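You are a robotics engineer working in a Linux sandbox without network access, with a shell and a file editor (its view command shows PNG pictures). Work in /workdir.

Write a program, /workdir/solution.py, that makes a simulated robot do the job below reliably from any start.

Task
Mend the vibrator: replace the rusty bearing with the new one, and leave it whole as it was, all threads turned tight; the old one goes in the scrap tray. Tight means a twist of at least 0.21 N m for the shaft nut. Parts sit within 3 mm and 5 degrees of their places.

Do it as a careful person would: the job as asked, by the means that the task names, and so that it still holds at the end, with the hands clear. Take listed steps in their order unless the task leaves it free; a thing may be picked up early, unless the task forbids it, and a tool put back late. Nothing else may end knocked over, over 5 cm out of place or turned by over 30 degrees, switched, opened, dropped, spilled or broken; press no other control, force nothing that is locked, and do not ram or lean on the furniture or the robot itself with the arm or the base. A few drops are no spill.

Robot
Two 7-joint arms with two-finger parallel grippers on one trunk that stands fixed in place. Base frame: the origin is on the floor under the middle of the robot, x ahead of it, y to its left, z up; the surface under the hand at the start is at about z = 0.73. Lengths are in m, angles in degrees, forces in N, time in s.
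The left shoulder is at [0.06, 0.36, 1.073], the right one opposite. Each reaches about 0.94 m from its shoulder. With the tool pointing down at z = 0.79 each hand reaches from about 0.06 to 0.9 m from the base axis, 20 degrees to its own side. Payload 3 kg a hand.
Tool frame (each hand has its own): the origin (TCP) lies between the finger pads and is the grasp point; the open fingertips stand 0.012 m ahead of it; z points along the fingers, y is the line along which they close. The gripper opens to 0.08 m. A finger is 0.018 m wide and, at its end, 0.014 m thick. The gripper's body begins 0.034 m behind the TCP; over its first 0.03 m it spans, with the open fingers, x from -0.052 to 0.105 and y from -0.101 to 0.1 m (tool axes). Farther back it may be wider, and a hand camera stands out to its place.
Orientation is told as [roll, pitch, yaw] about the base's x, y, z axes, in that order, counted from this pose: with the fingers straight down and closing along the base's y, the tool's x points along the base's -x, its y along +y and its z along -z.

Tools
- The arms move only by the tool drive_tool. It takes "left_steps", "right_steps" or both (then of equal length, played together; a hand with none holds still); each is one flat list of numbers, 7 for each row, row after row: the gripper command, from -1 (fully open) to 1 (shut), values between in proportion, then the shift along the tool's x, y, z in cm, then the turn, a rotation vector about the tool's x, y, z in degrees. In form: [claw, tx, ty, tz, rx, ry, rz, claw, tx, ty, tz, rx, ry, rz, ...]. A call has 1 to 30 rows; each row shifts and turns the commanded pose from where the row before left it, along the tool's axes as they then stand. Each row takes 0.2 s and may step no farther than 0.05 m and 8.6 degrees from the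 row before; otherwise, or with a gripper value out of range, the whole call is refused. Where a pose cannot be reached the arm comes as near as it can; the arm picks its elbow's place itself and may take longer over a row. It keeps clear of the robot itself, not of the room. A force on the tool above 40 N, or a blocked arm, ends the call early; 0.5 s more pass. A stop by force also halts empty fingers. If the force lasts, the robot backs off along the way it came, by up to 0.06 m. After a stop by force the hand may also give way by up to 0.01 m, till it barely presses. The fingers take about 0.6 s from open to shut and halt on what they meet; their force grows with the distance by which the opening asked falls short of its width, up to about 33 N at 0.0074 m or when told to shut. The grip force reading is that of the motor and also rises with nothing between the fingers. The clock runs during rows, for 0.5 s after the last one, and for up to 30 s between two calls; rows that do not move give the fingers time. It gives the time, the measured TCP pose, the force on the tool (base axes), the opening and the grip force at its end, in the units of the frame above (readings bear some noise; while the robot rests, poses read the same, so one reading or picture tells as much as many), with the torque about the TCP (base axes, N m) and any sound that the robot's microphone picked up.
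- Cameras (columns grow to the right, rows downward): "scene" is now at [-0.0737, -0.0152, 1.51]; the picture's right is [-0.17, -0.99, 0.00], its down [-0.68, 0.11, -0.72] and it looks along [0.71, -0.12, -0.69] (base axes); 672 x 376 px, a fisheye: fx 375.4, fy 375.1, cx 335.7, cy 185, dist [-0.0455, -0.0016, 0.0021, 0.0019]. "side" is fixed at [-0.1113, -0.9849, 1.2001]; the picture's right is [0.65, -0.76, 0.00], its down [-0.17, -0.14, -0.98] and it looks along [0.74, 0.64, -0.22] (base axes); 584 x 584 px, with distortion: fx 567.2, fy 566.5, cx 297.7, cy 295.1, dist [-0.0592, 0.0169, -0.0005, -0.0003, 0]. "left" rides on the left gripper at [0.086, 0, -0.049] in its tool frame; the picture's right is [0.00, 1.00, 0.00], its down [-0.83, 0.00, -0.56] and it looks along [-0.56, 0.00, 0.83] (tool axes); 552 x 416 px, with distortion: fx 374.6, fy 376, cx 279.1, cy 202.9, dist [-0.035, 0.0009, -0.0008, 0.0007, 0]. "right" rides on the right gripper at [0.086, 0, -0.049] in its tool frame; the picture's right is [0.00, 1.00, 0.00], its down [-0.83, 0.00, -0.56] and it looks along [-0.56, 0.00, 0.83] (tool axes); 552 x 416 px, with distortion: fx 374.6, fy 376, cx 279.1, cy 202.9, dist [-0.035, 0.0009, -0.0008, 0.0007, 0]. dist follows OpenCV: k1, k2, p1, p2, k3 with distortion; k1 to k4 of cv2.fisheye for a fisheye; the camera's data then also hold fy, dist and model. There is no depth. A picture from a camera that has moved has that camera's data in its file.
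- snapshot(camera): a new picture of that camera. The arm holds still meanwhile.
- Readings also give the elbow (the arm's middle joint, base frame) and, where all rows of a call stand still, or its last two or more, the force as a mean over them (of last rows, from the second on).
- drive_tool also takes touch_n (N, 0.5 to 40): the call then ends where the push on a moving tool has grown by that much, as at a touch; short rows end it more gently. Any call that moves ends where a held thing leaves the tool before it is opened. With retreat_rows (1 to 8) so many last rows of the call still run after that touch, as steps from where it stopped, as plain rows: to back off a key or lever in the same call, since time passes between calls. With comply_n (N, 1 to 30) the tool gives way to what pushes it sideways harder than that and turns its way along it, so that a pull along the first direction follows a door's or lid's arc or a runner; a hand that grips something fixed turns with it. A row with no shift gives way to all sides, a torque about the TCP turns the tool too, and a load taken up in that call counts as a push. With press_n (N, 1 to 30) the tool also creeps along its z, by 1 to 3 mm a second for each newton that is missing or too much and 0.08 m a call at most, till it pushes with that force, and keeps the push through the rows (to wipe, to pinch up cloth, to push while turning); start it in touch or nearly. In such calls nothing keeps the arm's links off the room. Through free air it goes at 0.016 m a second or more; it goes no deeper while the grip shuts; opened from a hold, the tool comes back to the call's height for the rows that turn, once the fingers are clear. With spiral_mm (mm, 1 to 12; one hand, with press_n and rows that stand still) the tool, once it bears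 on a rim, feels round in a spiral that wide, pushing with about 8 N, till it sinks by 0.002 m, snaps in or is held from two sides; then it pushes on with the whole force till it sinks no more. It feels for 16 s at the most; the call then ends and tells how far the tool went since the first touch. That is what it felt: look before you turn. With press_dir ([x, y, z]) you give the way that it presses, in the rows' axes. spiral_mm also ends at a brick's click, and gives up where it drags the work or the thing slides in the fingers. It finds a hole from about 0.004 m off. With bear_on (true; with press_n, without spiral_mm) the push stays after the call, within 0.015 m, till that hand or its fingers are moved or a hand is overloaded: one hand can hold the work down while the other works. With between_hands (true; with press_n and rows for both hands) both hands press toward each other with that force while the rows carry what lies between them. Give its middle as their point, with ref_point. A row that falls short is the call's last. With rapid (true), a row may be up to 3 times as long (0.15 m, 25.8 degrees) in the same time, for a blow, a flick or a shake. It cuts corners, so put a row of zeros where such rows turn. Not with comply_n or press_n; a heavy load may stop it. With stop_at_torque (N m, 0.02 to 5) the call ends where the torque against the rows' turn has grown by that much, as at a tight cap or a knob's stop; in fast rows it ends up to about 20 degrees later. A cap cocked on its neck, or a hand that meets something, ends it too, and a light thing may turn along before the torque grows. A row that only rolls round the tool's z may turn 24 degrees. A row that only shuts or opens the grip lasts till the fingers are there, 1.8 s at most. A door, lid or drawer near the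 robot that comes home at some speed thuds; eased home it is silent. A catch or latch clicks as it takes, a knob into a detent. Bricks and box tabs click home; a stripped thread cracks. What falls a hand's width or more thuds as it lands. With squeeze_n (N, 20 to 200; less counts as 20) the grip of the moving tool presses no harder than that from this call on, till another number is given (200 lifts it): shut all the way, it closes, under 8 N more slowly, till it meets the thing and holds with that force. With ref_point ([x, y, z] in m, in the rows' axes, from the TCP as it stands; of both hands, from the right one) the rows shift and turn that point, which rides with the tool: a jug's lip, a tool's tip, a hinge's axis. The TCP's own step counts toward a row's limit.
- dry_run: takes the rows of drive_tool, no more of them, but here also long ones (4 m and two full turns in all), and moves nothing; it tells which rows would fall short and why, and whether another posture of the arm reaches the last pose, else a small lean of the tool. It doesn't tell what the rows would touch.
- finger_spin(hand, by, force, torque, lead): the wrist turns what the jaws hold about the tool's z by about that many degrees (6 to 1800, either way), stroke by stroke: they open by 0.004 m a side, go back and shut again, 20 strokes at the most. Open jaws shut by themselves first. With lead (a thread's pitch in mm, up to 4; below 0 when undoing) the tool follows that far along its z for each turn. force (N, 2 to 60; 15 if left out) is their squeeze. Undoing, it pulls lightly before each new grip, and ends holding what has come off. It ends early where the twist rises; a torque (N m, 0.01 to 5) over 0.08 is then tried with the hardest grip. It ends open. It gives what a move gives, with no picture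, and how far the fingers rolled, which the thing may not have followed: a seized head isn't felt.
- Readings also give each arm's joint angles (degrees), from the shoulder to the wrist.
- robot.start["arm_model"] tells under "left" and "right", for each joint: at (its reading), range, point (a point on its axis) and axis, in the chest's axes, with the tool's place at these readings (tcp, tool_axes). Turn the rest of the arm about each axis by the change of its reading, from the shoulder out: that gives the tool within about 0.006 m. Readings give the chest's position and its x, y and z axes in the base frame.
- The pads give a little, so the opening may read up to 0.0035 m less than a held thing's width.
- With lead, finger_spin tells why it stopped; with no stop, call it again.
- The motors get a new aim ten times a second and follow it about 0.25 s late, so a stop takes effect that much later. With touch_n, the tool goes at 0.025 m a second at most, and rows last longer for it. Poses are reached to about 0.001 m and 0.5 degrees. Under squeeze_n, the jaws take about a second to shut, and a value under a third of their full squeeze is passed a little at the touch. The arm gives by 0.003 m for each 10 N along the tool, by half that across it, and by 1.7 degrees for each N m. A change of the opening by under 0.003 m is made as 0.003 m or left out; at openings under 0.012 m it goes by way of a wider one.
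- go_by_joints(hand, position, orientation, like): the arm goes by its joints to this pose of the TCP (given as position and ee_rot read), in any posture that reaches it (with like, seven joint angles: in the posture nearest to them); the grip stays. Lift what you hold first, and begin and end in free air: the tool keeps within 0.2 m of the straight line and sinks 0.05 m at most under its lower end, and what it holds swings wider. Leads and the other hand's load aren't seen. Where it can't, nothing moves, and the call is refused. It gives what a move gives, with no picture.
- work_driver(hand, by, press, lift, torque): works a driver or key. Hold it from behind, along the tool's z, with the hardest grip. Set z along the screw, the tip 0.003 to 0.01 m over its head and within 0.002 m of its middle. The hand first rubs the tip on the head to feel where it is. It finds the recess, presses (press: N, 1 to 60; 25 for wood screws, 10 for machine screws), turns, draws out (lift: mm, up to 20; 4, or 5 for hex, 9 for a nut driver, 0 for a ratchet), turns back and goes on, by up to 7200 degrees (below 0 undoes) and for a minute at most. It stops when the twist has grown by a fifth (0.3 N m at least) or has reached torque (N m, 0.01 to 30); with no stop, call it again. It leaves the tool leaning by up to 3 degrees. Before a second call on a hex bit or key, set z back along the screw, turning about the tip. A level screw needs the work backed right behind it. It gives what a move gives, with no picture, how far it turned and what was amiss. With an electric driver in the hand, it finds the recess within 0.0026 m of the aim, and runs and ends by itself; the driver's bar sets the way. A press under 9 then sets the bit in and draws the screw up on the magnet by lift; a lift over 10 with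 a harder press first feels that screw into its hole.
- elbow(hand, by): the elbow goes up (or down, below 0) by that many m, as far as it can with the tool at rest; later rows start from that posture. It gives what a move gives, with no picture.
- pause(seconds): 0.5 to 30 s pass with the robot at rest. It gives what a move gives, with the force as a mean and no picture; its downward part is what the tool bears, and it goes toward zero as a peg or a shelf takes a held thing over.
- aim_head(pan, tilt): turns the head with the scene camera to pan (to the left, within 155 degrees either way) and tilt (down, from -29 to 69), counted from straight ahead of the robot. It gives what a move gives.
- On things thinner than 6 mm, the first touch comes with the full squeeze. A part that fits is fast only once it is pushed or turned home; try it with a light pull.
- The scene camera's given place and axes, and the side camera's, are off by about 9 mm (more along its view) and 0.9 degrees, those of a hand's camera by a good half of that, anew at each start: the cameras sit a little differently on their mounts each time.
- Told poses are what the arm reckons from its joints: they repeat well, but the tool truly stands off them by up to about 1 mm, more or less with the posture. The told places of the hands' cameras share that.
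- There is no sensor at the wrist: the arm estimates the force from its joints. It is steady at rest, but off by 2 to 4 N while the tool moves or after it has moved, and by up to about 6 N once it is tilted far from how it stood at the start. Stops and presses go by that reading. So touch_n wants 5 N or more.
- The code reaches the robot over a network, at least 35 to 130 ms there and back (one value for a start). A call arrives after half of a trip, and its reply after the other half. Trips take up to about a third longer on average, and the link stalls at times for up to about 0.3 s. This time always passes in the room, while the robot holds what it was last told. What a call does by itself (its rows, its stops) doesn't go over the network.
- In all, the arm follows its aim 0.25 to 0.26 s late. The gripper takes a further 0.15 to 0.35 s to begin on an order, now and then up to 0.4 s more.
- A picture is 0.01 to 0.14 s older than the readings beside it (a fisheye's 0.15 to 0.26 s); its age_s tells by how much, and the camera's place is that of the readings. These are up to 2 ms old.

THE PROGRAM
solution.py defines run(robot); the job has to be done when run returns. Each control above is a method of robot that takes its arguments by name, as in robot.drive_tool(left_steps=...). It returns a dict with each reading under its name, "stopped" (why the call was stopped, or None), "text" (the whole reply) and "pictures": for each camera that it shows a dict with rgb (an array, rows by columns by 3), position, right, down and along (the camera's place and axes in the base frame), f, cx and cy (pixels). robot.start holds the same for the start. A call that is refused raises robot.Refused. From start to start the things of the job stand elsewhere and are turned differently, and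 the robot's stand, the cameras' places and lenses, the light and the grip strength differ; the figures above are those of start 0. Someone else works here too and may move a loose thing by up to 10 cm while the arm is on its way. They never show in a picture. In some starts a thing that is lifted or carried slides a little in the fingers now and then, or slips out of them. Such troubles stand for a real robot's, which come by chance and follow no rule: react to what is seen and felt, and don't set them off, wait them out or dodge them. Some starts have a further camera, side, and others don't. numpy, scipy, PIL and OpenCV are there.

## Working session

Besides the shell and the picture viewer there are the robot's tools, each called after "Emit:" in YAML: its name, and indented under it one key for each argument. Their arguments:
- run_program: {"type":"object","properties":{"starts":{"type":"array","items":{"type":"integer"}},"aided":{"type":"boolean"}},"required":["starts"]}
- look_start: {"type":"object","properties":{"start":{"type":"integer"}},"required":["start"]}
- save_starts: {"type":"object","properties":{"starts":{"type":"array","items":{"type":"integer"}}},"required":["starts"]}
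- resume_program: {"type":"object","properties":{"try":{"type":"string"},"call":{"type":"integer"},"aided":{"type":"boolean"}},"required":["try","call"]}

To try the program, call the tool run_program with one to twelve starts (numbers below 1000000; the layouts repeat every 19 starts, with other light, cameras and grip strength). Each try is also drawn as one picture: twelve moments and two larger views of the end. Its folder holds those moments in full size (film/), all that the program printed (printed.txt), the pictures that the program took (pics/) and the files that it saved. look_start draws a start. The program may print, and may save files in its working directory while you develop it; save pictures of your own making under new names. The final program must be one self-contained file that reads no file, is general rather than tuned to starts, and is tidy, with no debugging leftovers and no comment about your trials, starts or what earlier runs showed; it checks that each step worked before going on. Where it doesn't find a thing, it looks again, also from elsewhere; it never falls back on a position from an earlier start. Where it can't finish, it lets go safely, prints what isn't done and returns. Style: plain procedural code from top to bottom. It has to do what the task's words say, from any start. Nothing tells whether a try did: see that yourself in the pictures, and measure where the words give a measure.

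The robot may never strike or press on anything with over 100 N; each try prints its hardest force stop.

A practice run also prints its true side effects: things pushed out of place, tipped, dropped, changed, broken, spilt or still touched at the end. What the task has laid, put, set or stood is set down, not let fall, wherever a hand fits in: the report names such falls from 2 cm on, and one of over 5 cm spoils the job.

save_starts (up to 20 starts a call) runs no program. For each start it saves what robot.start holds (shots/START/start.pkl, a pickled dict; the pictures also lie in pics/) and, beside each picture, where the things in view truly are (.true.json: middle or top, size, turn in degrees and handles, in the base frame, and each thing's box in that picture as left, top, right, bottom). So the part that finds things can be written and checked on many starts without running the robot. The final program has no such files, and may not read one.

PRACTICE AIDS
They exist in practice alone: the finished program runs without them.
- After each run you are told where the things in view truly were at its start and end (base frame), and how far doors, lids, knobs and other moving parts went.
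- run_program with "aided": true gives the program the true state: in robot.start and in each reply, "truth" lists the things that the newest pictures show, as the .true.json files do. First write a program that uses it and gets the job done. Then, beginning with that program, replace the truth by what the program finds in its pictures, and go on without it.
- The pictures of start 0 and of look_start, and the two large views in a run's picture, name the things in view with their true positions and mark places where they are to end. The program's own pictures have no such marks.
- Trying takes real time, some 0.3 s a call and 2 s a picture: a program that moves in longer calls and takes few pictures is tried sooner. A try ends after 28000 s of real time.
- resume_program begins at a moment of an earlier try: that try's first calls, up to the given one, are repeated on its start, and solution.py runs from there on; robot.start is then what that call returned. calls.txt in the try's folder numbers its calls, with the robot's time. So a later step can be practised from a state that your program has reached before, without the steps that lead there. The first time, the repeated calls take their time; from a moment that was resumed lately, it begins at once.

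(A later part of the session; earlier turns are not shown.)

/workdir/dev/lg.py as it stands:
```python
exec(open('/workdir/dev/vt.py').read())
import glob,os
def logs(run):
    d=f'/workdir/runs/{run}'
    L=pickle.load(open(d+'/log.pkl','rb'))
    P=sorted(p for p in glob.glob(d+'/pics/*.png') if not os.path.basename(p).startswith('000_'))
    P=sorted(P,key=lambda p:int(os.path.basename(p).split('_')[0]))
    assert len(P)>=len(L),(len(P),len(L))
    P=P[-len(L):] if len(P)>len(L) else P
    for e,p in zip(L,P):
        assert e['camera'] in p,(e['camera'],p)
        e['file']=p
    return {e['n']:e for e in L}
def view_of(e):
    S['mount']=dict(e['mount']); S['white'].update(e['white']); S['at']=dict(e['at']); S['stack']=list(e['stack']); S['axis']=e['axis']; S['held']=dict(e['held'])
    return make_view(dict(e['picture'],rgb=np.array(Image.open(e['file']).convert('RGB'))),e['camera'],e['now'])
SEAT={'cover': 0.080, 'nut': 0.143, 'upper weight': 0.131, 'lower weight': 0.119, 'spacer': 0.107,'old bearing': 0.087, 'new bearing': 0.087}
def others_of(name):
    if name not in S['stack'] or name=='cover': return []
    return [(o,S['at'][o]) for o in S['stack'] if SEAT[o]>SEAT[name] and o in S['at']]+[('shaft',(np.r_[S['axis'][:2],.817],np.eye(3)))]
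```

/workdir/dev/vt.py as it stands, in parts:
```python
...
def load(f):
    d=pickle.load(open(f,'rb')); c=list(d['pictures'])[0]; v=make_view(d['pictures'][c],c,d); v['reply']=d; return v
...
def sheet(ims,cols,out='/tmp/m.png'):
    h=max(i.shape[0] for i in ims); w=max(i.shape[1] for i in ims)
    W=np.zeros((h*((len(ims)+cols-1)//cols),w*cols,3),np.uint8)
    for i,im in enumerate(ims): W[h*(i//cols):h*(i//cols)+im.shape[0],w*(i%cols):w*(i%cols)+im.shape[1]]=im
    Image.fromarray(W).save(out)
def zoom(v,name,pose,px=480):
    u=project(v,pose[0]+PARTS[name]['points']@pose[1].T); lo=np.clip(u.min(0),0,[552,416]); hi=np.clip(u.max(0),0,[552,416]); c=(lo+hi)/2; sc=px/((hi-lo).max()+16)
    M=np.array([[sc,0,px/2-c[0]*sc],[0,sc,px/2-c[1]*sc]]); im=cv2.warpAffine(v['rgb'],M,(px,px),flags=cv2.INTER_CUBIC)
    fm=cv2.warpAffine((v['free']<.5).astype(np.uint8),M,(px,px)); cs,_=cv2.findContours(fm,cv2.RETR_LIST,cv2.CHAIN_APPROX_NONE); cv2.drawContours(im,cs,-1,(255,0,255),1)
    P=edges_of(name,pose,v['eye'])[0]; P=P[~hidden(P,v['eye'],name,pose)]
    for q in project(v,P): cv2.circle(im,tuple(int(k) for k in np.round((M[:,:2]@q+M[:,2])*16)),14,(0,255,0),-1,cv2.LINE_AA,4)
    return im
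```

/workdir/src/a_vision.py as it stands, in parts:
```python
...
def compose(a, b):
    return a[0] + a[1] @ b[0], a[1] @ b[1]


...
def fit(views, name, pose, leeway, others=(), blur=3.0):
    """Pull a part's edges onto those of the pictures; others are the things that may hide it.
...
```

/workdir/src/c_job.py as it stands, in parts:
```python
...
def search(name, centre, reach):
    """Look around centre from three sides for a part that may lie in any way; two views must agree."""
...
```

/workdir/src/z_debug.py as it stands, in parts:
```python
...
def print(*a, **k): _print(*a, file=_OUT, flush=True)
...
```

View /workdir/runs/024_start126/film.png

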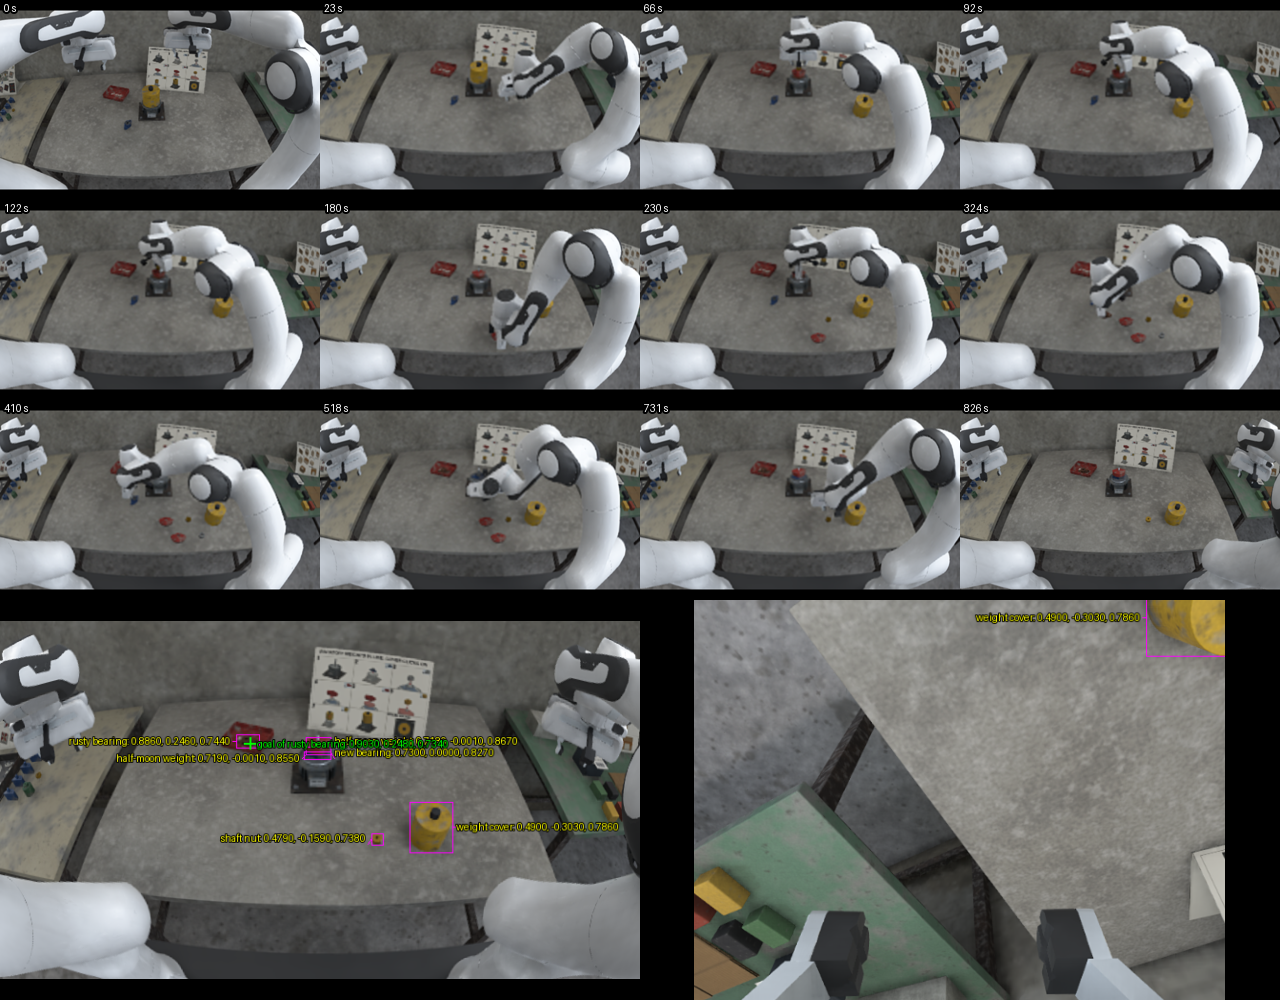

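```bash
cd /workdir && f=runs/024_start131/trace.txt; awk '/^#(79|80) /,/^#101 /' $f | cut -c1-215 | grep -v "travel<search"; awk '/^#18[3-9] /,/^#191 /' $f | cut -c1-260; grep -n "== pick_up\|== scrap\|== restage" $f | sed -n 1,20p
```

```text
#79 [166] follow<move<feel<<genexpr> l n=4 {'touch_n': 12} p [0.6794, 0.1007, 0.9155] e [0.0, 0.1, 60.7] F [1.0, 1.1, 2.2] Mz -0.01 o 0.0273 g 43.1 
== set_down ['nut']
#80 [171] follow<travel<set_down<take_off l n=21  p [0.4209, 0.1797, 0.7644] e [0.1, 0.0, 60.8] F [-0.2, -1.7, 1.1] Mz 0.06 o 0.0273 g 43.5 
#81 [171] look<check_hold<check_hold<set_down PIC left
        T shaft nut [0.421, 0.18, 0.756] 174.0 0
      held nut [420.8, 179.8, 747.3] yaw 57.1 tilt 0.5  change [0.4, -0.2, -0.7] yaw -3.4 tilt 0.3
#82 [173] follow<move<feel<lower_onto l n=12 {'touch_n': 7} p [0.4217, 0.1809, 0.746] e [0.1, 0.0, 60.8] F [2.1, -1.8, 1.7] Mz 0.06 o 0.0273 g 42.9 stopped in row 8 (left hand): the force on the tool passed its limi
Trouble with the nut: stopped in row 8 (left hand): the force on the tool passed its limit at 40 N (the readings are from after the stop).
== make_safe []
== set_down ['nut']
#83 [175] follow<travel<set_down<make_safe l n=3  p [0.4197, 0.1802, 0.7654] e [0.0, 0.0, 60.8] F [1.5, 0.0, 0.1] Mz 0.01 o 0.0273 g 42.8 
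#84 [175] look<check_hold<check_hold<set_down PIC left
        T shaft nut [0.42, 0.18, 0.757] 174.0 0
      held nut [419.6, 180.3, 748.4] yaw 55.6 tilt 0.5  change [-0.0, 0.0, 0.0] yaw -1.5 tilt 0.1
#85 [177] follow<move<feel<lower_onto l n=12 {'touch_n': 7} p [0.4198, 0.1796, 0.746] e [0.0, 0.0, 60.8] F [-0.4, 0.3, 3.6] Mz 0.13 o 0.0273 g 42.9 stopped in row 9 (left hand): the force on the tool passed its limi
Trouble with the nut: stopped in row 9 (left hand): the force on the tool passed its limit at 40 N (the readings are from after the stop).
== make_safe []
== set_down ['nut']
#86 [179] follow<travel<set_down<make_safe l n=3  p [0.4197, 0.1798, 0.7651] e [0.1, 0.0, 60.8] F [0.8, 0.1, 1.0] Mz -0.05 o 0.0273 g 43.2 
#87 [179] look<check_hold<check_hold<set_down PIC left
        T shaft nut [0.42, 0.179, 0.757] 173.0 0
      held nut [419.6, 179.8, 748.1] yaw 55.1 tilt 0.6  change [-0.1, -0.0, 0.1] yaw -0.5 tilt 0.0
#88 [181] follow<move<feel<lower_onto l n=12 {'touch_n': 7} p [0.42, 0.18, 0.7461] e [0.0, 0.0, 60.8] F [2.2, -0.6, 2.4] Mz 0.11 o 0.0273 g 42.7 TOUCH row 9 
#89 [183] jaws<let_go<lower_onto<set_down l n=2  p [0.42, 0.18, 0.7461] e [0.1, 0.0, 60.8] F [1.7, -0.9, 1.7] Mz 0.06 o 0.0522 g 0.0 
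#90 [184] follow<move<lower_onto<set_down l n=3  p [0.42, 0.18, 0.8064] e [0.0, 0.0, 60.8] F [0.2, -0.5, 0.4] Mz -0.12 o 0.0522 g 0.1 
#91 [184] look<set_down<make_safe<persist PIC left
        T shaft nut [0.42, 0.18, 0.738] 174.0 0
      find nut [420.0, 179.8, 729.1] yaw 54.1 tilt 0.0 q 0.78 [] 
== locate ['nut']
== search ['nut', 0.17]
#94 [193] look<search<<genexpr><locate PIC left
#96 [196] look<search<<genexpr><locate PIC left
#98 [198] look<search<<genexpr><locate PIC left
      find nut [420.0, 178.7, 729.2] yaw 83.7 tilt 1.0 q 0.85 | [420.0, 179.0, 751.3] yaw -40.9 tilt 179.4 q 0.52 [0.52, 0.52, 0.49, 0.48] 
== take_off ['nut']
== restage ['nut']
== pick_up ['nut', 'left', np.float64(293.6715448558964), 0]
#99 [208] follow<travel<pick_up<restage l n=10  p [0.42, 0.1781, 0.8058] e [0.1, 0.1, -66.5] F [0.0, -2.6, 2.9] Mz 0.08 o 0.0522 g 0.0 
#100 [208] look<pick_up<restage<take_off PIC left
        T shaft nut [0.432, 0.26, 0.738] 174.0 0
      find nut [431.2, 258.1, 729.3] yaw -5.3 tilt 0.0 q 0.44 [0.04] NONE
Trouble with the nut: the nut is no longer where it was.
== make_safe []
#101 [211] follow<move<feel<make_safe l n=14 {'touch_n': 20} p [0.4203, 0.1786, 0.8664] e [0.0, 0.1, -66.5] F [0.5, -0.4, 1.5] Mz -0.14 o 0.0522 g 0.1 
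#183 [372] look<pick_up<scrap<persist PIC left
      find old bearing [520.7, -79.1, 728.8] yaw 89.8 tilt 0.0 q 0.76 [0.16, 0.13, 0.12] 
#184 [374] follow<move<settle<pick_up l n=2  p [0.5199, -0.0789, 0.7838] e [-0.2, 34.9, 154.8] F [1.2, -0.8, 0.9] Mz 0.03 o 0.0644 g 0.1 
#185 [375] follow<move<settle<pick_up l n=2  p [0.5208, -0.0788, 0.7838] e [-0.2, 34.9, 154.8] F [1.2, -0.9, 1.3] Mz 0.02 o 0.0644 g 0.1 
#186 [377] follow<move<feel<<genexpr> l n=9 {'touch_n': 8} p [0.5203, -0.0791, 0.7541] e [-0.2, 34.9, 154.8] F [-0.2, -0.6, 1.2] Mz 0.1 o 0.0644 g 0.1 
#187 [379] jaws<close_on<pick_up<scrap l n=2  p [0.5203, -0.079, 0.7541] e [-0.2, 34.9, 154.8] F [0.2, -0.8, 0.9] Mz 0.07 o 0.0394 g 43.1 
#188 [386] follow<travel<scrap<persist l n=30  p [0.7993, 0.2385, 0.7933] e [-0.1, 35.0, 179.4] F [0.3, -1.7, -2.1] Mz 0.17 o 0.0394 g 43.5 
#189 [387] follow<travel<scrap<persist l n=7  p [0.804, 0.2386, 0.7934] e [-0.4, 34.9, 179.2] F [-1.6, 0.4, -3.2] Mz 0.02 o 0.0394 g 42.9  left hand out of reach, approached as far as the arm can: row 1 (row 1: joint 6 at its end (1 is at the shoulder); short 
Trouble with the old bearing: the left arm fell short.
== make_safe []
== set_down ['old bearing']
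#190 [394] follow<travel<set_down<make_safe l n=29  p [0.5192, -0.0803, 0.7942] e [-0.2, 35.0, 154.7] F [0.2, -0.7, -0.5] Mz 0.06 o 0.0394 g 43.1 
#191 [394] look<check_hold<check_hold<set_down PIC left
141:== restage ['nut']
142:== pick_up ['nut', 'left', np.float64(293.6715448558964), 0]
161:== restage ['nut']
162:== pick_up ['nut', 'left', np.float64(294.51747985639116), 0]
276:== scrap ['old bearing']
281:== pick_up ['old bearing', 'left', np.float64(154.82584053268386), 35]
315:== scrap ['old bearing']
319:== pick_up ['old bearing', 'left', np.float64(154.86375696258438), 35]
353:== scrap ['old bearing']
357:== pick_up ['old bearing', 'left', np.float64(155.11707674942275), 35]
390:== scrap ['old bearing']
394:== pick_up ['old bearing', 'left', np.float64(154.55242377047688), 35]
418:== pick_up ['new bearing', 'left', np.float64(-130.810207120523), 42]
439:== pick_up ['spacer', 'left', -125, 42]
462:== pick_up ['lower weight', 'left', np.float64(-89.30625820837898), 0]
485:== pick_up ['upper weight', 'left', np.float64(-89.50658334321832), 0]
510:== pick_up ['nut', 'left', 0, 0]
624:== pick_up ['cover', 'left', 0, 0]
```

```bash
cd /workdir && f=runs/024_start128/trace.txt; grep -n "held nut\|find nut\|T shaft nut" $f | cut -c1-170; grep "^TW" $f | tr '\n' ';' | cut -c1-1500; echo; grep "T half" $f | tail -12;  f=runs/024_start124/trace.txt; grep "^TW" $f | tr '\n' ';' | cut -c1-1500
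```

```text
53:        T shaft nut [0.73, -0.15, 0.881] -90.0 0
55:      find nut [729.9, -149.7, 872.2] yaw 0.1 tilt 0.0 q 0.83 [] 
62:      find nut [729.8, -149.6, 872.2] yaw 0.1 tilt 0.0 q 0.55 [] 
107:        T shaft nut [0.44, -0.219, 0.756] -172.0 0
108:      held nut [439.9, -219.4, 747.3] yaw -146.3 tilt 0.4  change [0.5, -0.3, -0.5] yaw 3.6 tilt 0.6
113:        T shaft nut [0.44, -0.219, 0.738] -172.0 0
114:      find nut [440.4, -219.3, 729.4] yaw -144.3 tilt 0.0 q 0.81 [0.2] 
356:      find nut [440.5, -219.4, 729.3] yaw 7.1 tilt 0.0 q 0.85 [0.19] 
363:        T shaft nut [0.729, -0.15, 0.909] -179.0 0
364:      held nut [729.6, -149.5, 900.6] yaw 0.4 tilt 0.5 UNCLEAR change [0.0, 0.0, 0.0] yaw 0.0 tilt 0.0
370:        T shaft nut [0.481, -0.3, 0.756] -179.0 0
371:      held nut [480.9, -300.3, 747.0] yaw 0.7 tilt 0.8  change [0.2, -0.5, -0.1] yaw 0.3 tilt 0.5
376:        T shaft nut [0.481, -0.301, 0.738] -179.0 0
377:      find nut [480.9, -300.6, 729.3] yaw 1.2 tilt 0.0 q 0.85 [] 
386:      find nut [481.1, -300.6, 729.4] yaw -121.6 tilt 0.6 q 0.85 | [480.9, -300.7, 751.6] yaw -71.4 tilt 179.4 q 0.55 [0.55, 0.44, 0.44, 0.43] 
391:      find nut [480.9, -300.5, 729.1] yaw -118.9 tilt 0.0 q 0.83 [] 
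397:        T shaft nut [0.729, -0.149, 0.91] -180.0 0
398:      held nut [729.2, -149.0, 901.0] yaw -120.0 tilt 0.4 UNCLEAR change [0.0, 0.0, 0.0] yaw 0.0 tilt 0.0
404:        T shaft nut [0.48, -0.299, 0.756] -180.0 0
405:      held nut [480.4, -299.3, 747.8] yaw -120.2 tilt 0.6  change [-0.6, 0.3, 0.1] yaw -0.2 tilt 0.5
410:        T shaft nut [0.48, -0.299, 0.738] -180.0 0
411:      find nut [480.4, -299.3, 729.4] yaw 0.2 tilt 0.0 q 0.85 [0.18] 
420:      find nut [480.4, -299.3, 729.8] yaw -118.5 tilt 0.1 q 0.84 | [480.4, -299.2, 752.0] yaw 148.2 tilt 179.3 q 0.54 [0.54, 0.47, 0.47, 0.47] 
425:      find nut [480.3, -299.3, 729.4] yaw 0.0 tilt 0.0 q 0.86 [0.17] 
431:        T shaft nut [0.729, -0.149, 0.91] -180.0 1
432:      held nut [729.3, -148.9, 901.3] yaw 0.1 tilt 0.4 UNCLEAR change [0.0, 0.0, 0.0] yaw 0.0 tilt 0.0
438:        T shaft nut [0.481, -0.298, 0.755] -180.0 1
439:      held nut [481.0, -298.1, 746.8] yaw -0.5 tilt 0.9  change [0.3, 0.8, 0.0] yaw -0.7 tilt 0.5
444:        T shaft nut [0.481, -0.298, 0.738] -180.0 0
445:      find nut [481.4, -297.8, 729.4] yaw 0.3 tilt 0.0 q 0.85 [] 
454:      find nut [481.3, -297.9, 729.3] yaw 0.2 tilt 0.3 q 0.83 | [481.2, -297.9, 751.5] yaw 169.4 tilt 179.4 q 0.53 [0.53, 0.47, 0.46, 0.44] 
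459:      find nut [481.2, -297.9, 729.4] yaw 0.2 tilt 0.0 q 0.86 [0.17] 
465:      held nut [729.3, -149.3, 901.4] yaw 0.1 tilt 0.4 UNCLEAR change [0.0, 0.0, 0.0] yaw 0.0 tilt 0.0
471:        T shaft nut [0.479, -0.299, 0.756] 180.0 0
472:      held nut [479.5, -298.8, 746.9] yaw -0.4 tilt 0.6  change [0.1, 0.4, -0.1] yaw -0.5 tilt 0.5
477:        T shaft nut [0.48, -0.299, 0.738] 180.0 0
478:      find nut [479.9, -299.1, 729.4] yaw 0.1 tilt 0.0 q 0.85 [0.18] 
487:      find nut [479.8, -299.0, 729.7] yaw 25.4 tilt 0.3 q 0.81 | [479.7, -299.0, 751.8] yaw -164.5 tilt 179.7 q 0.52 [0.52, 0.48, 0.45, 0.44] 
494:      find nut [479.5, -299.0, 729.2] yaw -0.1 tilt 0.0 q 0.86 [0.2] 
502:        T shaft nut [0.73, -0.15, 0.909] 180.0 0
503:      held nut [730.7, -149.5, 900.3] yaw -0.3 tilt 0.6  change [0.6, -0.2, 0.1] yaw -0.3 tilt 0.6
630:        T shaft nut [0.73, -0.15, 0.881] 148.0 0
631:      find nut [730.1, -149.9, 872.4] yaw 28.1 tilt 0.0 q 0.70 [0.22, 0.18] 
TW 0 -3 0.13 0.0 0.0284;TW 1 -3 0.05 -0.04 0.0274;TW 2 -3 -0.03 -0.08 0.0274;TW 3 -3 0.04 -0.0 0.0274;TW 4 -3 0.06 0.01 0.0274;TW 5 -3 -0.03 -0.08 0.0274;TW 6 -3 -0.02 -0.06 0.0274;TW 7 -3 0.02 -0.01 0.0274;TW 8 -3 0.18 0.14 0.0274;TW 8 -6 0.08 0.09 0.0274;TW 8 -18 0.25 0.21 0.0274;TW 8 -21 0.13 0.15 0.0274;TW 8 -24 0.24 0.17 0.0274;TW 8 -27 0.32 0.19 0.0274;TW 8 -30 0.32 0.25 0.0274;TW 8 -33 0.36 0.29 0.0274;TW 8 -36 0.29 0.28 0.0277;TW 8 -39 0.28 0.27 0.0278;TW 8 -42 0.24 0.23 0.0284;TW 8 -45 0.2 0.2 0.0287;TW 8 -48 0.16 0.16 0.029;TW 8 -51 0.15 0.13 0.0292;TW 8 -54 0.04 0.08 0.0293;TW 8 -83 0.35 0.31 0.0274;TW 8 -86 0.34 0.3 0.0278;TW 8 -89 0.18 0.25 0.0282;TW 8 -92 0.2 0.2 0.0286;TW 8 -95 0.09 0.12 0.0289;TW 8 -100 0.21 0.17 0.0293;TW 8 -103 0.04 0.08 0.0294;TW 8 -110 -0.05 -0.09 0.0293;TW 8 -131 0.45 0.41 0.0274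;TW 8 -134 0.38 0.38 0.0278;TW 8 -137 0.27 0.33 0.0282;

        T half-moon weight [0.528, -0.281, 0.756] -90.0 1
        T half-moon weight [0.529, -0.28, 0.736] -90.0 0
        T half-moon weight [0.719, -0.15, 0.855] -90.0 0
        T half-moon weight [0.488, -0.121, 0.755] -90.0 1
        T half-moon weight [0.489, -0.121, 0.736] -90.0 0
        T half-moon weight [0.72, -0.15, 0.908] -90.0 0
        T half-moon weight [0.719, -0.151, 0.855] -86.0 0
        T half-moon weight [0.718, -0.15, 0.908] -90.0 1
        T half-moon weight [0.719, -0.149, 0.855] -94.0 1
        T half-moon weight [0.719, -0.151, 0.867] -85.0 1
        T half-moon weight [0.719, -0.149, 0.855] -96.0 0
        T half-moon weight [0.719, -0.151, 0.867] -86.0 0
TW 0 -3 -0.34 0.0 0.0274;TW 0 -92 0.08 0.42 0.0272;TW 0 -95 0.1 0.43 0.0272;TW 0 -98 0.1 0.43 0.0272;TW 0 -3 0.02 0.0 0.0274;TW 0 -247 -0.09 -0.11 0.0274;TW 1 -3 0.07 0.02 0.0272;TW 2 -3 0.11 0.04 0.0272;TW 3 -3 0.1 0.02 0.0272;TW 4 -3 0.06 -0.01 0.0274;TW 5 -3 0.08 0.0 0.0272;TW 6 -3 0.15 0.07 0.0272;TW 7 -3 0.16 0.07 0.0272;TW 8 -3 0.27 0.17 0.0272;TW 8 -6 0.27 0.17 0.0272;TW 8 -9 0.36 0.2 0.0272;TW 8 -12 0.38 0.24 0.0272;TW 8 -15 0.33 0.26 0.0272;TW 8 -18 0.21 0.21 0.0272;TW 8 -21 0.32 0.19 0.0272;TW 8 -24 0.17 0.13 0.0272;TW 8 -27 0.2 0.13 0.0272;TW 8 -30 0.22 0.1 0.0272;TW 8 -34 0.26 0.16 0.0272;TW 8 -37 0.41 0.23 0.0272;TW 8 -40 0.4 0.26 0.0272;TW 8 -43 0.52 0.34 0.0274;TW 8 -46 0.69 0.44 0.0274;
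```

```bash
cd /workdir && f=runs/024_start128/trace.txt; sed -n 322,354p $f | cut -c1-200; f=runs/024_start131/trace.txt; grep "^#189 " $f | cut -c230-900; sed -n 394,416p $f | cut -c1-180; python - <<'E'
import pickle
d=pickle.load(open('/workdir/shots/0/start.pkl','rb'))
for j in d['arm_model']['left']['joints'] if 'joints' in d['arm_model']['left'] else d['arm_model']['left']: print(j)
E
```

```text
#221 [420] follow<move<put_on<persist r n=2  p [0.7186, -0.1503, 0.8625] e [-0.1, -0.6, 93.7] F [-2.6, -0.7, -1.2] Mz -0.14 o 0.0526 g 32.4 
#222 [421] jaws<let_go<put_on<persist r n=2  p [0.7195, -0.1501, 0.8623] e [-0.1, -0.6, 93.7] F [-1.5, -0.6, -0.6] Mz -0.09 o 0.0766 g 0.0 
#223 [422] follow<move<put_on<persist r n=3  p [0.7192, -0.1504, 0.921] e [-0.1, -0.6, 93.7] F [-0.8, -0.8, 0.5] Mz -0.03 o 0.0766 g 0.0 
#224 [422] look<put_on<persist<run PIC right
        T half-moon weight [0.719, -0.151, 0.855] -86.0 0
      find lower weight [730.1, -149.2, 847.8] yaw -176.2 tilt 0.0 q 0.73 [] 
== put_on ['upper weight']
== pick_up ['upper weight', 'right', np.float64(89.31123863316371), 0]
#225 [426] follow<travel<pick_up<put_on r n=12  p [0.529, -0.2801, 0.8026] e [0.4, -0.4, 89.7] F [-2.1, -1.5, 1.6] Mz 0.08 o 0.0766 g 0.0 
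#226 [426] look<pick_up<put_on<persist PIC right
      find upper weight [540.0, -279.6, 728.8] yaw 179.4 tilt 0.0 q 0.74 [0.25, 0.16, 0.12] 
#227 [427] follow<move<settle<pick_up r n=2  p [0.5288, -0.2802, 0.7729] e [0.4, -0.4, 89.7] F [-0.8, -1.1, 0.1] Mz 0.02 o 0.0766 g 0.1 
#228 [428] follow<move<settle<pick_up r n=2  p [0.5289, -0.28, 0.7729] e [0.4, -0.4, 89.7] F [-0.7, -1.1, 0.1] Mz 0.01 o 0.0766 g 0.1 
#229 [429] follow<move<settle<pick_up r n=2  p [0.5289, -0.2789, 0.7741] e [0.4, -0.4, 89.7] F [-0.5, -1.4, -0.3] Mz -0.05 o 0.0766 g 0.0 
#230 [431] follow<move<feel<<genexpr> r n=9 {'touch_n': 8} p [0.5285, -0.2791, 0.7434] e [0.4, -0.4, 89.7] F [-1.4, -1.7, 0.9] Mz 0.08 o 0.0766 g 0.1 
#231 [433] jaws<close_on<pick_up<put_on r n=2  p [0.5284, -0.279, 0.7433] e [0.4, -0.5, 89.6] F [-1.0, -1.9, 0.7] Mz 0.04 o 0.0526 g 31.9 
#232 [437] follow<travel<thread_on<put_on r n=16  p [0.7184, -0.1481, 0.915] e [0.6, -0.9, 90.3] F [-0.7, -1.0, -1.5] Mz 0.05 o 0.0526 g 32.3 
#233 [437] look<check_hold<check_hold<thread_on PIC right
        T half-moon weight [0.718, -0.15, 0.908] -90.0 1
      held upper weight [729.9, -148.4, 900.9] yaw -179.4 tilt 0.6  change [0.1, -0.1, 0.4] yaw 0.5 tilt 0.3
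#234 [438] follow<move<settle<thread_on r n=2  p [0.7179, -0.1482, 0.9097] e [0.1, -0.9, 89.8] F [-0.8, -1.9, -1.5] Mz -0.06 o 0.0526 g 32.2 
#235 [439] follow<move<settle<thread_on r n=2  p [0.718, -0.1483, 0.9096] e [0.1, -0.9, 89.8] F [-0.8, -2.0, -1.6] Mz -0.06 o 0.0526 g 32.3 
#236 [443] follow<move<feel<thread_on r n=15 {'touch_n': 7} p [0.7185, -0.1481, 0.8744] e [0.2, -0.9, 89.8] F [-0.5, -4.6, 2.2] Mz 0.02 o 0.0526 g 31.9 TOUCH row 15
#237 [444] follow<move<put_on<persist r n=2  p [0.7184, -0.1487, 0.8742] e [0.0, -1.1, 93.7] F [0.1, 0.3, -2.0] Mz -0.58 o 0.0528 g 32.2 
#238 [445] jaws<let_go<put_on<persist r n=2  p [0.7184, -0.1487, 0.8742] e [0.0, -1.1, 93.7] F [-0.3, -0.3, 0.6] Mz 0.02 o 0.0767 g 0.0 
#239 [446] follow<move<put_on<persist r n=3  p [0.7187, -0.1489, 0.9209] e [0.0, -1.1, 93.7] F [0.2, -1.1, 0.5] Mz 0.01 o 0.0767 g 0.1 
#240 [446] look<put_on<persist<run PIC right
        T half-moon weight [0.719, -0.149, 0.855] -94.0 1
        T half-moon weight [0.719, -0.151, 0.867] -85.0 1
      find upper weight [729.9, -149.0, 859.7] yaw -175.1 tilt 0.0 q 0.68 [] 
== put_on ['nut']
== pick_up ['nut', 'right', 0, 0]
#241 [450] follow<travel<pick_up<put_on r n=16  p [0.4406, -0.2196, 0.8048] e [0.3, -0.1, 0.2] F [-1.1, -2.2, 0.7] Mz 0.01 o 0.0527 g 0.1 
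 (1 is at the shoulder); short by 0.015 m and 0.0 degrees)
== pick_up ['old bearing', 'left', np.float64(154.55242377047688), 35]
#249 [562] follow<travel<pick_up<scrap l n=30  p [0.5197, -0.0821, 0.8696] e [-0.7, 35.1, 154.4] F [1.5, -0.1, 0.1] Mz -0.07 o 0.0644 g 0.1 
#250 [564] follow<travel<pick_up<scrap l n=3  p [0.5199, -0.0821, 0.8144] e [-0.6, 35.1, 154.5] F [-0.4, -2.3, -0.1] Mz 0.2 o 0.0644 g 0.1 
#251 [564] look<pick_up<scrap<persist PIC left
      find old bearing [521.4, -80.9, 728.8] yaw 89.4 tilt 0.0 q 0.77 [0.17, 0.15, 0.14] 
#252 [565] follow<move<settle<pick_up l n=2  p [0.5202, -0.0814, 0.7826] e [-0.6, 35.1, 154.1] F [-0.2, -2.5, 2.6] Mz 0.29 o 0.0644 g 0.1 
#253 [566] follow<move<settle<pick_up l n=2  p [0.5213, -0.0812, 0.7838] e [-0.6, 35.1, 154.1] F [-0.6, -2.0, 1.8] Mz 0.22 o 0.0644 g 0.1 
#254 [568] follow<move<feel<<genexpr> l n=9 {'touch_n': 8} p [0.5213, -0.0812, 0.753] e [-0.6, 35.1, 154.1] F [-0.4, -1.9, 0.3] Mz 0.23 o 0.0644 g 0.1 
#255 [570] jaws<close_on<pick_up<scrap l n=2  p [0.5213, -0.0811, 0.7531] e [-0.6, 35.1, 154.1] F [-0.9, -1.8, 0.2] Mz 0.25 o 0.0394 g 42.9 
#256 [577] follow<travel<scrap<persist l n=30  p [0.7981, 0.2389, 0.7943] e [-0.4, 35.2, 179.1] F [0.3, -1.5, -3.1] Mz 0.16 o 0.0394 g 43.6 
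#257 [580] follow<travel<scrap<persist l n=7  p [0.9139, 0.2309, 0.7942] e [-0.4, 35.2, 179.1] F [-0.4, -1.0, -2.8] Mz 0.06 o 0.0394 g 43.0 
#258 [580] look<check_hold<check_hold<scrap PIC left
        T rusty bearing [0.914, 0.231, 0.781] -66.0 0
      held old bearing [913.7, 230.8, 770.0] yaw 114.3 tilt 0.5  change [-0.1, 0.4, 0.0] yaw 0.0 tilt 0.5
#259 [584] follow<move<feel<lower_onto l n=18 {'touch_n': 7} p [0.9148, 0.2305, 0.757] e [-0.4, 35.2, 179.1] F [-0.6, -1.6, 0.9] Mz 0.18 o 0.0394 g 42.7 TOUCH row 16
#260 [585] jaws<let_go<lower_onto<scrap l n=2  p [0.914, 0.2305, 0.7571] e [-0.4, 35.2, 179.1] F [-0.6, -2.0, 1.4] Mz 0.12 o 0.0644 g 0.1 
#261 [586] follow<move<lower_onto<scrap l n=3  p [0.9143, 0.2303, 0.8176] e [-0.3, 35.2, 179.2] F [-0.3, -0.8, 0.3] Mz 0.06 o 0.0644 g 0.1 
#262 [586] look<scrap<persist<run PIC left
        T rusty bearing [0.914, 0.231, 0.744] -66.0 0
      find old bearing [913.9, 230.1, 733.2] yaw 114.3 tilt 0.0 q 0.67 [0.17, 0.13, 0.12] 
#263 [593] follow<travel<spot_part<watch_tray l n=30  p [0.8247, 0.2423, 1.0081] e [0.3, 0.0, -8.6] F [-2.1, 0.2, 1.1] Mz -0.03 o 0.0644 g 0.1 
#264 [593] look<spot_part<watch_tray<scrap PIC left
      find tray [940.4, 225.7, 730.2] yaw 93.0 tilt 0.0 q 0.73 [0.41, 0.39, 0.37] 
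at
range
point
axis
slides
tcp
tool_axes
```

```bash
cd /workdir && cat > /tmp/t.py <<'E'
exec(open('/workdir/dev/lg.py').read())
L=logs('024_start128'); ims=[]
for n in (248,267,):
    e=L[n]; v=view_of(e); hand,held=e['held']['nut']; pose=compose(v['tool'],held)
    for lee in ([1.5, 1.5, 1, 0.5, 0.5, 3],[3,3,3,5,5,5]):
        p,q=fit([v],'nut',pose,lee); print(n,p[0],q)
    ims+= [zoom(v,'nut',p,416), v['rgb']]
sheet(ims,2)
E
python /tmp/t.py
```

```text
248 [ 0.73   -0.15    0.9005] 0.44870719686798166
248 [ 0.7288 -0.1501  0.9018] 0.43272548592104276
267 [ 0.7297 -0.1486  0.9012] 0.4140373301810193
267 [ 0.7283 -0.1488  0.9027] 0.4124881289350675
```

View /tmp/m.png

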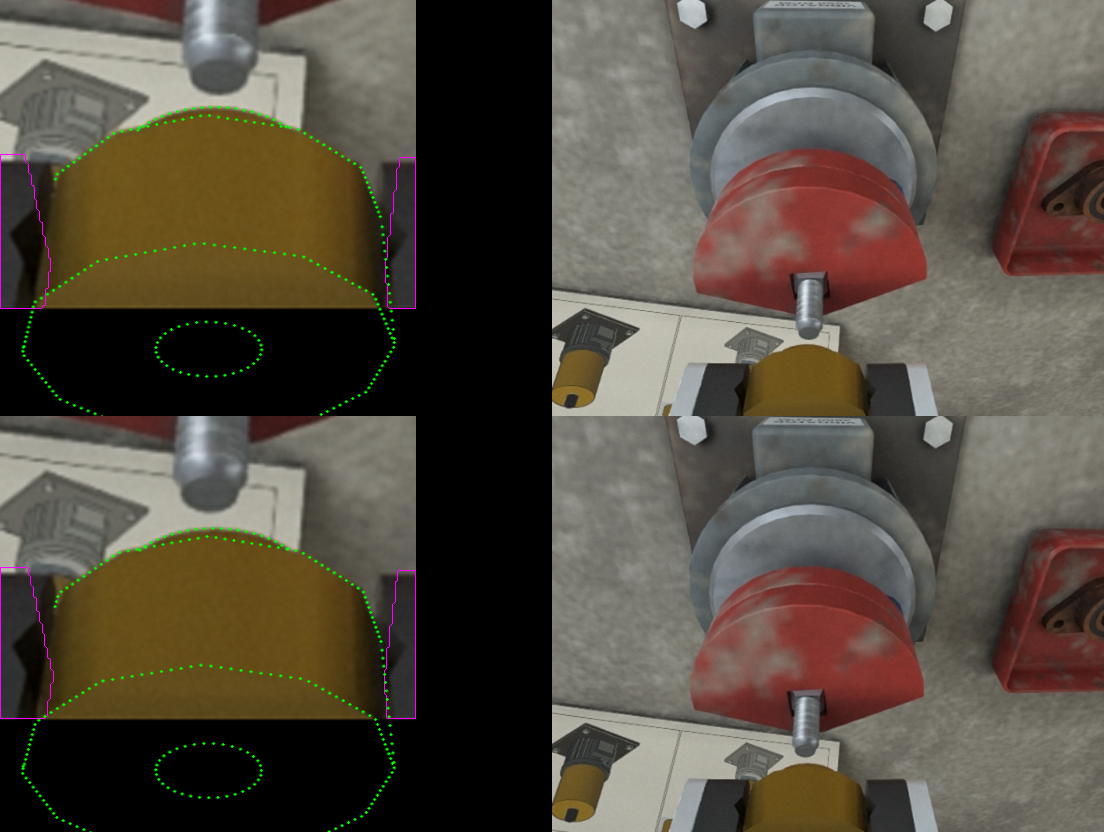

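```bash
cd /workdir && cat > dev/wy.py <<'E'
import sys,glob,re
for pat in sys.argv[1:]:
  for d in sorted(glob.glob(f'/workdir/runs/{pat}*')):
    try: T=open(d+'/trace.txt').read().split('\n')
    except: continue
    on=False; out=[]; prev=''
    for l in T:
        if l.startswith("== put_on ['lower"): on=True
        if not on: continue
        if l.startswith('== put_on'): out.append('|')
        m=re.search(r'T half-moon weight \[(.*?)\] (\S+) (\d+)',l)
        if m and abs(float(m[1].split(',')[2])-0.861)<0.008: out.append(('L' if float(m[1].split(',')[2])<.86 else 'U')+m[2][:-2])
        if 'move<put_on' in l and 'n=2' in l:
            out.append('(Mz '+re.search(r'Mz (\S+)',prev)[1]+'>'+re.search(r'Mz (\S+)',l)[1]+' F'+re.search(r'F (\[.*?\])',prev)[1].replace(' ','')+')')
        if l.startswith('#'): prev=l
    print(d.split('/')[-1],' '.join(out))
E
python dev/wy.py 024 021; python - <<'E'
import pickle
d=pickle.load(open('/workdir/shots/0/start.pkl','rb'))
print(d['arm_model']['left']['range'],d['arm_model']['left']['at'])
E
```

```text
024_start116 | (Mz 0.04>0.05 F[0.1,0.1,-1.1]) L-87 | (Mz -0.1>-0.07 F[-0.6,-2.2,-2.8]) L-87 U-87 | (Mz 0.06>-0.16 F[-1.5,-0.2,0.8]) L-92 U-92 |
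024_start119 | (Mz -0.16>-0.13 F[0.6,-0.6,-2.1]) L-86 | (Mz -0.18>-0.16 F[0.9,0.6,-3.5]) L-86 U-86 | (Mz -0.06>-0.05 F[1.4,0.8,-0.7]) L-92 U-92 | (Mz -0.05>-0.25 F[1.2,-0.6,-0.3])
024_start120 | (Mz 0.0>-0.04 F[-0.7,0.2,-1.2]) L-86 | (Mz -0.16>-0.05 F[0.2,0.4,-0.8]) U-86 | (Mz -0.01>-0.07 F[0.4,1.9,1.8]) L-89 U-89 |
024_start124 | (Mz 0.2>0.17 F[-1.5,-2.0,8.1]) L-87 | (Mz 0.12>0.09 F[-0.7,0.0,-0.1]) U-87 | (Mz 0.09>0.12 F[-0.8,-1.3,-0.8]) | (Mz 0.12>-0.08 F[-0.6,-1.0,0.5]) L-93 U-93 |
024_start125 | (Mz -0.02>-0.05 F[-1.7,1.9,-2.7]) L-87 | (Mz -0.01>-0.05 F[0.3,1.6,-3.9]) L-87 U-86 | (Mz -0.12>-0.11 F[-1.0,1.4,-1.1]) |
024_start126 | (Mz 0.17>0.17 F[1.9,1.2,-2.9]) L-86 | (Mz 0.22>0.16 F[1.2,-1.2,-2.0]) U-86 | | | | | | | |
024_start127 | (Mz 0.11>0.08 F[0.9,0.9,-2.8]) L-86 | (Mz 0.06>-0.01 F[0.7,0.3,-2.5]) L-86 U-86 | (Mz 0.12>0.08 F[0.1,-0.3,-1.1]) L-91 U-91 |
024_start128 | (Mz 0.02>-0.14 F[0.1,-1.5,-2.6]) L-86 | (Mz 0.02>-0.58 F[-0.5,-4.6,2.2]) L-94 U-85 | | | | | (Mz 0.01>-0.07 F[-0.9,-1.0,0.1]) L-96 U-86 |
024_start129 | (Mz 0.15>0.05 F[-0.1,0.1,-1.8]) L-87 | (Mz 0.02>0.0 F[-0.2,-0.4,-1.4]) L-86 U-86 | (Mz 0.15>0.02 F[-0.7,-1.0,-0.1]) L-93 U-92 |
024_start130 | (Mz 0.33>0.07 F[-0.4,1.0,-1.7]) L-86 | (Mz 0.11>-0.07 F[-0.4,1.0,-1.7]) L-86 U-86 | (Mz 0.19>0.01 F[-0.1,-0.6,-0.6]) |
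024_start131 | (Mz 0.01>0.05 F[-1.2,0.0,-1.0]) L-86 | (Mz 0.11>0.15 F[-0.2,0.5,1.0]) L-86 U-86 | (Mz -0.04>-0.02 F[-0.1,-0.3,0.0]) L-92 U-92 |
024_start132 | (Mz -0.23>-0.23 F[1.3,0.5,-3.7]) L-87 | (Mz -0.22>-0.28 F[1.1,1.2,-1.4]) L-87 U-87 | (Mz -0.38>-0.36 F[1.7,-0.1,0.1]) L-91 U-91 |
021_start0 | | (Mz 0.15>0.17 F[-1.1,4.4,-2.1]) L-87 | (Mz 0.11>0.13 F[-0.5,0.6,-1.9]) L-87 U-87 | (Mz 0.22>0.11 F[-1.6,-0.5,1.8]) L-89 U-89 |
021_start1 | (Mz 0.02>-0.17 F[-0.1,-1.1,-2.2]) L-85 | (Mz 0.18>-0.16 F[-0.7,-1.3,-1.2]) U-85 | | | | (Mz 0.05>-0.24 F[0.2,-1.0,-0.4]) | (Mz 0.09>-0.01 F[-0.1,-0.2,0.4]) L-91 U-91 | | | | | L-91 U-90 (Mz 0.18>0.06 F[0.8,-2.1,0.7]) L-95 U-95 | | U-94 (Mz -0.09>0.04 F[0.2,-1.8,0.4]) L-96
021_start10 
021_start11 |
021_start17 
021_start2 | (Mz 0.14>-0.1 F[-4.0,-5.9,5.4]) L-86 | (Mz -0.09>-0.03 F[1.4,-1.4,-2.0]) L-86 U-86 | (Mz -0.07>-0.1 F[1.9,-1.3,-0.5]) L-92 U-92 |
021_start4 | (Mz 0.09>-0.17 F[0.6,-1.9,-1.0]) L-87 | (Mz -0.04>0.03 F[0.9,-1.4,-1.4]) U-87 | (Mz -0.11>-0.01 F[1.0,-1.0,1.1]) U-90 |
021_start5 | |
021_start6 
021_start7 | (Mz 0.1>0.06 F[-0.1,-0.9,-2.0]) L-86 | (Mz 0.01>0.01 F[-0.5,-0.7,-2.4]) L-86 U-87 | (Mz 0.18>0.01 F[0.4,-0.7,-1.0]) L-91 U-91 |
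021_start8 | (Mz -0.15>-0.02 F[0.4,0.5,-1.7]) L-90 | (Mz -0.05>-0.02 F[-4.7,2.5,6.3]) L-88 U-90 | (Mz -0.07>0.06 F[-1.2,-0.4,0.2]) L-91 U-93 | | | | | | |
021_start9 | (Mz 0.16>0.08 F[1.5,-0.7,-0.2]) L-86 | (Mz 0.18>0.1 F[0.5,-0.9,0.2]) U-87 | (Mz 0.06>0.05 F[0.8,-1.0,0.0]) L-90 |
[[-164.0, 164.0], [-99.0, 99.0], [-164.0, 164.0], [6.0, 174.0], [-164.0, 164.0], [-33.0, 179.0], [-209.0, 119.0]] [18.33, -12.65, 6.56, 114.64, 1.47, 77.96, 24.44]
```

```bash
cd /workdir && cat > dev/tw.py <<'E'
import sys,glob,re
for pat in sys.argv[1:]:
  for d in sorted(glob.glob(f'/workdir/runs/{pat}*')):
    try: T=open(d+'/trace.txt').read().split('\n')
    except: continue
    W=[l.split() for l in T if l.startswith('TW')]
    if not W: continue
    g=[re.search(r' g (\S+)',l)[1] for l in T if 'tighten' in l and 'n=4' in l][-1]
    print(d.split('/')[-1],'g',g,'idle',' '.join(w[3] for w in W if w[2]=='-3')); print('     ',' '.join(f"{w[2]}:{w[3]}/{w[5][-2:]}" for w in W if int(w[1])>=8 or int(w[1])==7 and w[2]!='-3'))
E
python dev/tw.py 024 021 | cut -c1-330
```

```text
024_start116 g 35.3 idle -0.05 -0.13 -0.06 0.03 -0.3 0.02 0.0 -0.11 -0.08
      -28:-0.05/73 -3:-0.08/73 -42:-0.08/73 -64:0.12/73 -67:0.09/73 -70:0.16/73 -73:0.18/73 -76:0.14/73 -79:0.11/73 -82:0.17/73 -85:0.15/73 -88:0.29/73 -91:0.1/73 -94:0.27/73 -97:0.34/73 -100:0.41/73
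024_start119 g 48.4 idle -0.13 -0.11 -0.07 -0.26 -0.09 -0.15 -0.08 -0.2 0.01
      -186:-0.08/94 -3:0.01/91 -6:0.08/91 -9:0.03/91 -12:-0.02/91 -15:0.04/91 -18:0.02/88 -21:-0.18/86 -39:0.03/72 -42:0.07/72 -45:0.17/72 -48:0.22/72 -51:0.26/72 -54:0.3/72 -57:0.32/72
024_start120 g 36.3 idle -0.28 -0.08 -0.06 -0.04 0.1 -0.05 -0.11 -0.02 0.08
      -266:-0.05/74 -3:0.08/72 -6:-0.03/73 -24:0.21/73 -27:0.26/73 -30:0.39/73 -33:0.48/73
024_start124 g 45.1 idle -0.34 0.02 0.07 0.11 0.1 0.06 0.08 0.15 0.16 0.27
      -3:0.27/72 -6:0.27/72 -9:0.36/72 -12:0.38/72 -15:0.33/72 -18:0.21/72 -21:0.32/72 -24:0.17/72 -27:0.2/72 -30:0.22/72 -34:0.26/72 -37:0.41/72 -40:0.4/72 -43:0.52/74 -46:0.69/74
024_start125 g 40.9 idle -0.45 -0.08 0.02 -0.1 -0.07 -0.07 -0.01 -0.1 0.08
      -3:0.08/72 -6:0.12/72 -9:-0.06/72 -17:0.2/72 -20:0.12/72 -23:0.13/72 -26:0.22/72 -29:0.37/72 -32:0.15/72 -35:0.42/72
024_start127 g 38.2 idle 0.0 0.11 0.13 -0.01 0.17 0.03 -0.04 0.0 0.25
      -3:0.25/72 -6:0.24/72 -9:0.13/72 -12:0.14/72 -15:0.24/72 -18:0.24/72 -21:0.11/72 -24:0.08/72 -27:0.2/72 -30:0.49/72 -33:0.36/72 -36:0.55/72
024_start128 g 32.1 idle 0.13 0.05 -0.03 0.04 0.06 -0.03 -0.02 0.02 0.18
      -3:0.18/74 -6:0.08/74 -18:0.25/74 -21:0.13/74 -24:0.24/74 -27:0.32/74 -30:0.32/74 -33:0.36/74 -36:0.29/77 -39:0.28/78 -42:0.24/84 -45:0.2/87 -48:0.16/29 -51:0.15/92 -54:0.04/93 -83:0.35/74 -86:0.34/78 -89:0.18/82 -92:0.2/86 -95:0.09/89 -100:0.21/93 -103:0.04/94 -110:-0.05/93 -131:0.45/74 -134:0.38/78 -137:0.27/82
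024_start129 g 34.4 idle 0.16 0.02 0.01 0.0 0.12 0.09 0.03 -0.21 0.15
      -17:0.13/93 -3:0.15/91 -6:0.22/91 -9:0.19/91 -12:0.16/91 -15:0.31/91 -18:0.27/93 -21:0.4/93 -24:0.35/93 -27:0.19/93 -30:-0.02/91 -33:0.15/88 -53:0.35/73 -56:0.5/73 -59:0.12/73 -62:0.58/73 -65:0.35/73 -68:0.42/76
024_start130 g 39.8 idle -0.12 0.18 0.01 0.01 0.07 -0.1 -0.02 -0.04 -0.01
      -127:0.13/74 -130:0.23/74 -133:0.06/74 -136:0.06/74 -139:0.31/74 -142:0.06/74 -145:-0.07/74 -174:-0.08/74 -233:0.09/74 -3:-0.01/72 -12:0.37/72 -15:0.18/72 -18:0.03/72 -21:0.03/72 -26:0.26/72 -29:0.07/72 -32:0.57/72 -35:0.34/74 -38:0.43/74
024_start131 g 42.7 idle -0.09 0.0 0.07 0.09 0.03 0.09 0.01 0.06 0.16
      -3:0.16/73 -11:0.15/73 -17:0.36/73 -20:0.42/73 -23:0.51/73 -26:0.25/73 -29:0.23/73 -32:0.38/73 -35:0.42/75 -38:0.31/78 -41:0.38/84
024_start132 g 39.0 idle -0.32 -0.31 -0.13 -0.19 -0.27 -0.22 -0.19 -0.3 -0.23
      -270:-0.2/74 -3:-0.23/74 -29:0.01/74 -32:-0.15/74 -35:0.05/74 -38:-0.09/74 -41:0.24/74 -44:0.04/74 -47:0.19/74
021_start0 g 33.0 idle -0.03 0.04 -0.01 -0.04 0.12 0.04 0.2 0.06 0.23
      -271:0.32/74 -3:0.23/74 -6:0.2/74 -9:0.23/74 -12:0.29/74 -15:0.4/74 -18:0.41/74 -21:0.45/74 -24:0.41/74
021_start1 g 41.8 idle -0.17 0.13 0.0 0.07 0.03 0.02 0.08 0.0 0.15 0.02 0.03 0.26 0.13 0.01 0.11 0.07 -0.05 0.26 -0.2 0.04 0.16 0.1 0.14 0.07 -0.04 0.05 0.08
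      -3:0.15/73 -6:0.3/73 -9:0.2/73 -12:0.13/73 -15:0.28/73 -18:0.15/73 -21:0.24/73 -24:0.14/73 -27:0.36/73 -30:0.26/73 -33:0.28/73 -36:0.36/73 -39:0.46/73 -42:0.47/73 -120:-0.02/73 -244:0.06/73 -250:0.09/73 -268:0.43/73 -271:0.31/73 -3:0.26/73 -6:0.33/73 -9:0.31/73 -12:0.53/73 -15:0.36/73 -18:0.57/73 -271:0.16/73 -3:0.08/73 -2
021_start2 g 39.3 idle -0.18 -0.05 0.01 0.01 0.09 -0.04 -0.03 0.06 0.22
      -267:0.02/74 -3:0.22/74 -6:0.18/74 -9:-0.06/74 -12:0.05/74 -16:0.0/74 -19:0.26/74 -22:0.09/74 -25:0.23/74 -28:0.28/74 -31:0.13/74 -34:0.44/74 -37:0.34/74 -40:0.53/74
021_start4 g 44.1 idle -0.13 -0.18 0.01 -0.17 -0.02 0.01 -0.17 -0.17 -0.01
      -146:-0.11/74 -224:-0.11/74 -3:-0.01/74 -6:-0.02/74 -22:-0.04/74 -30:0.11/74 -33:0.2/74 -36:0.12/74 -39:0.19/74 -42:0.45/74
021_start7 g 35.4 idle 0.04 0.08 0.19 0.04 0.07 0.04 0.27 0.15 0.4
      -3:0.4/73 -6:0.3/73 -9:0.31/73 -12:0.27/73 -15:0.54/73 -18:0.34/73 -21:0.43/73 -24:0.38/73 -27:0.44/73 -30:0.52/73 -33:0.61/73
021_start8 g 37.6 idle -0.26 0.01 -0.22 -0.04 -0.12 -0.06 -0.16 -0.08 0.4
      -259:0.25/74 -262:0.06/74 -265:0.22/74 -268:0.12/74 -271:-0.02/74 -3:0.4/74 -6:0.39/74 -9:0.38/74
021_start9 g 38.2 idle -0.04 0.08 0.07 0.02 0.0 -0.05 0.01 0.07 0.1
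      -3:0.1/74 -19:0.32/74 -22:0.25/74 -25:0.33/74 -28:0.44/74 -31:0.32/74 -34:0.45/74
```

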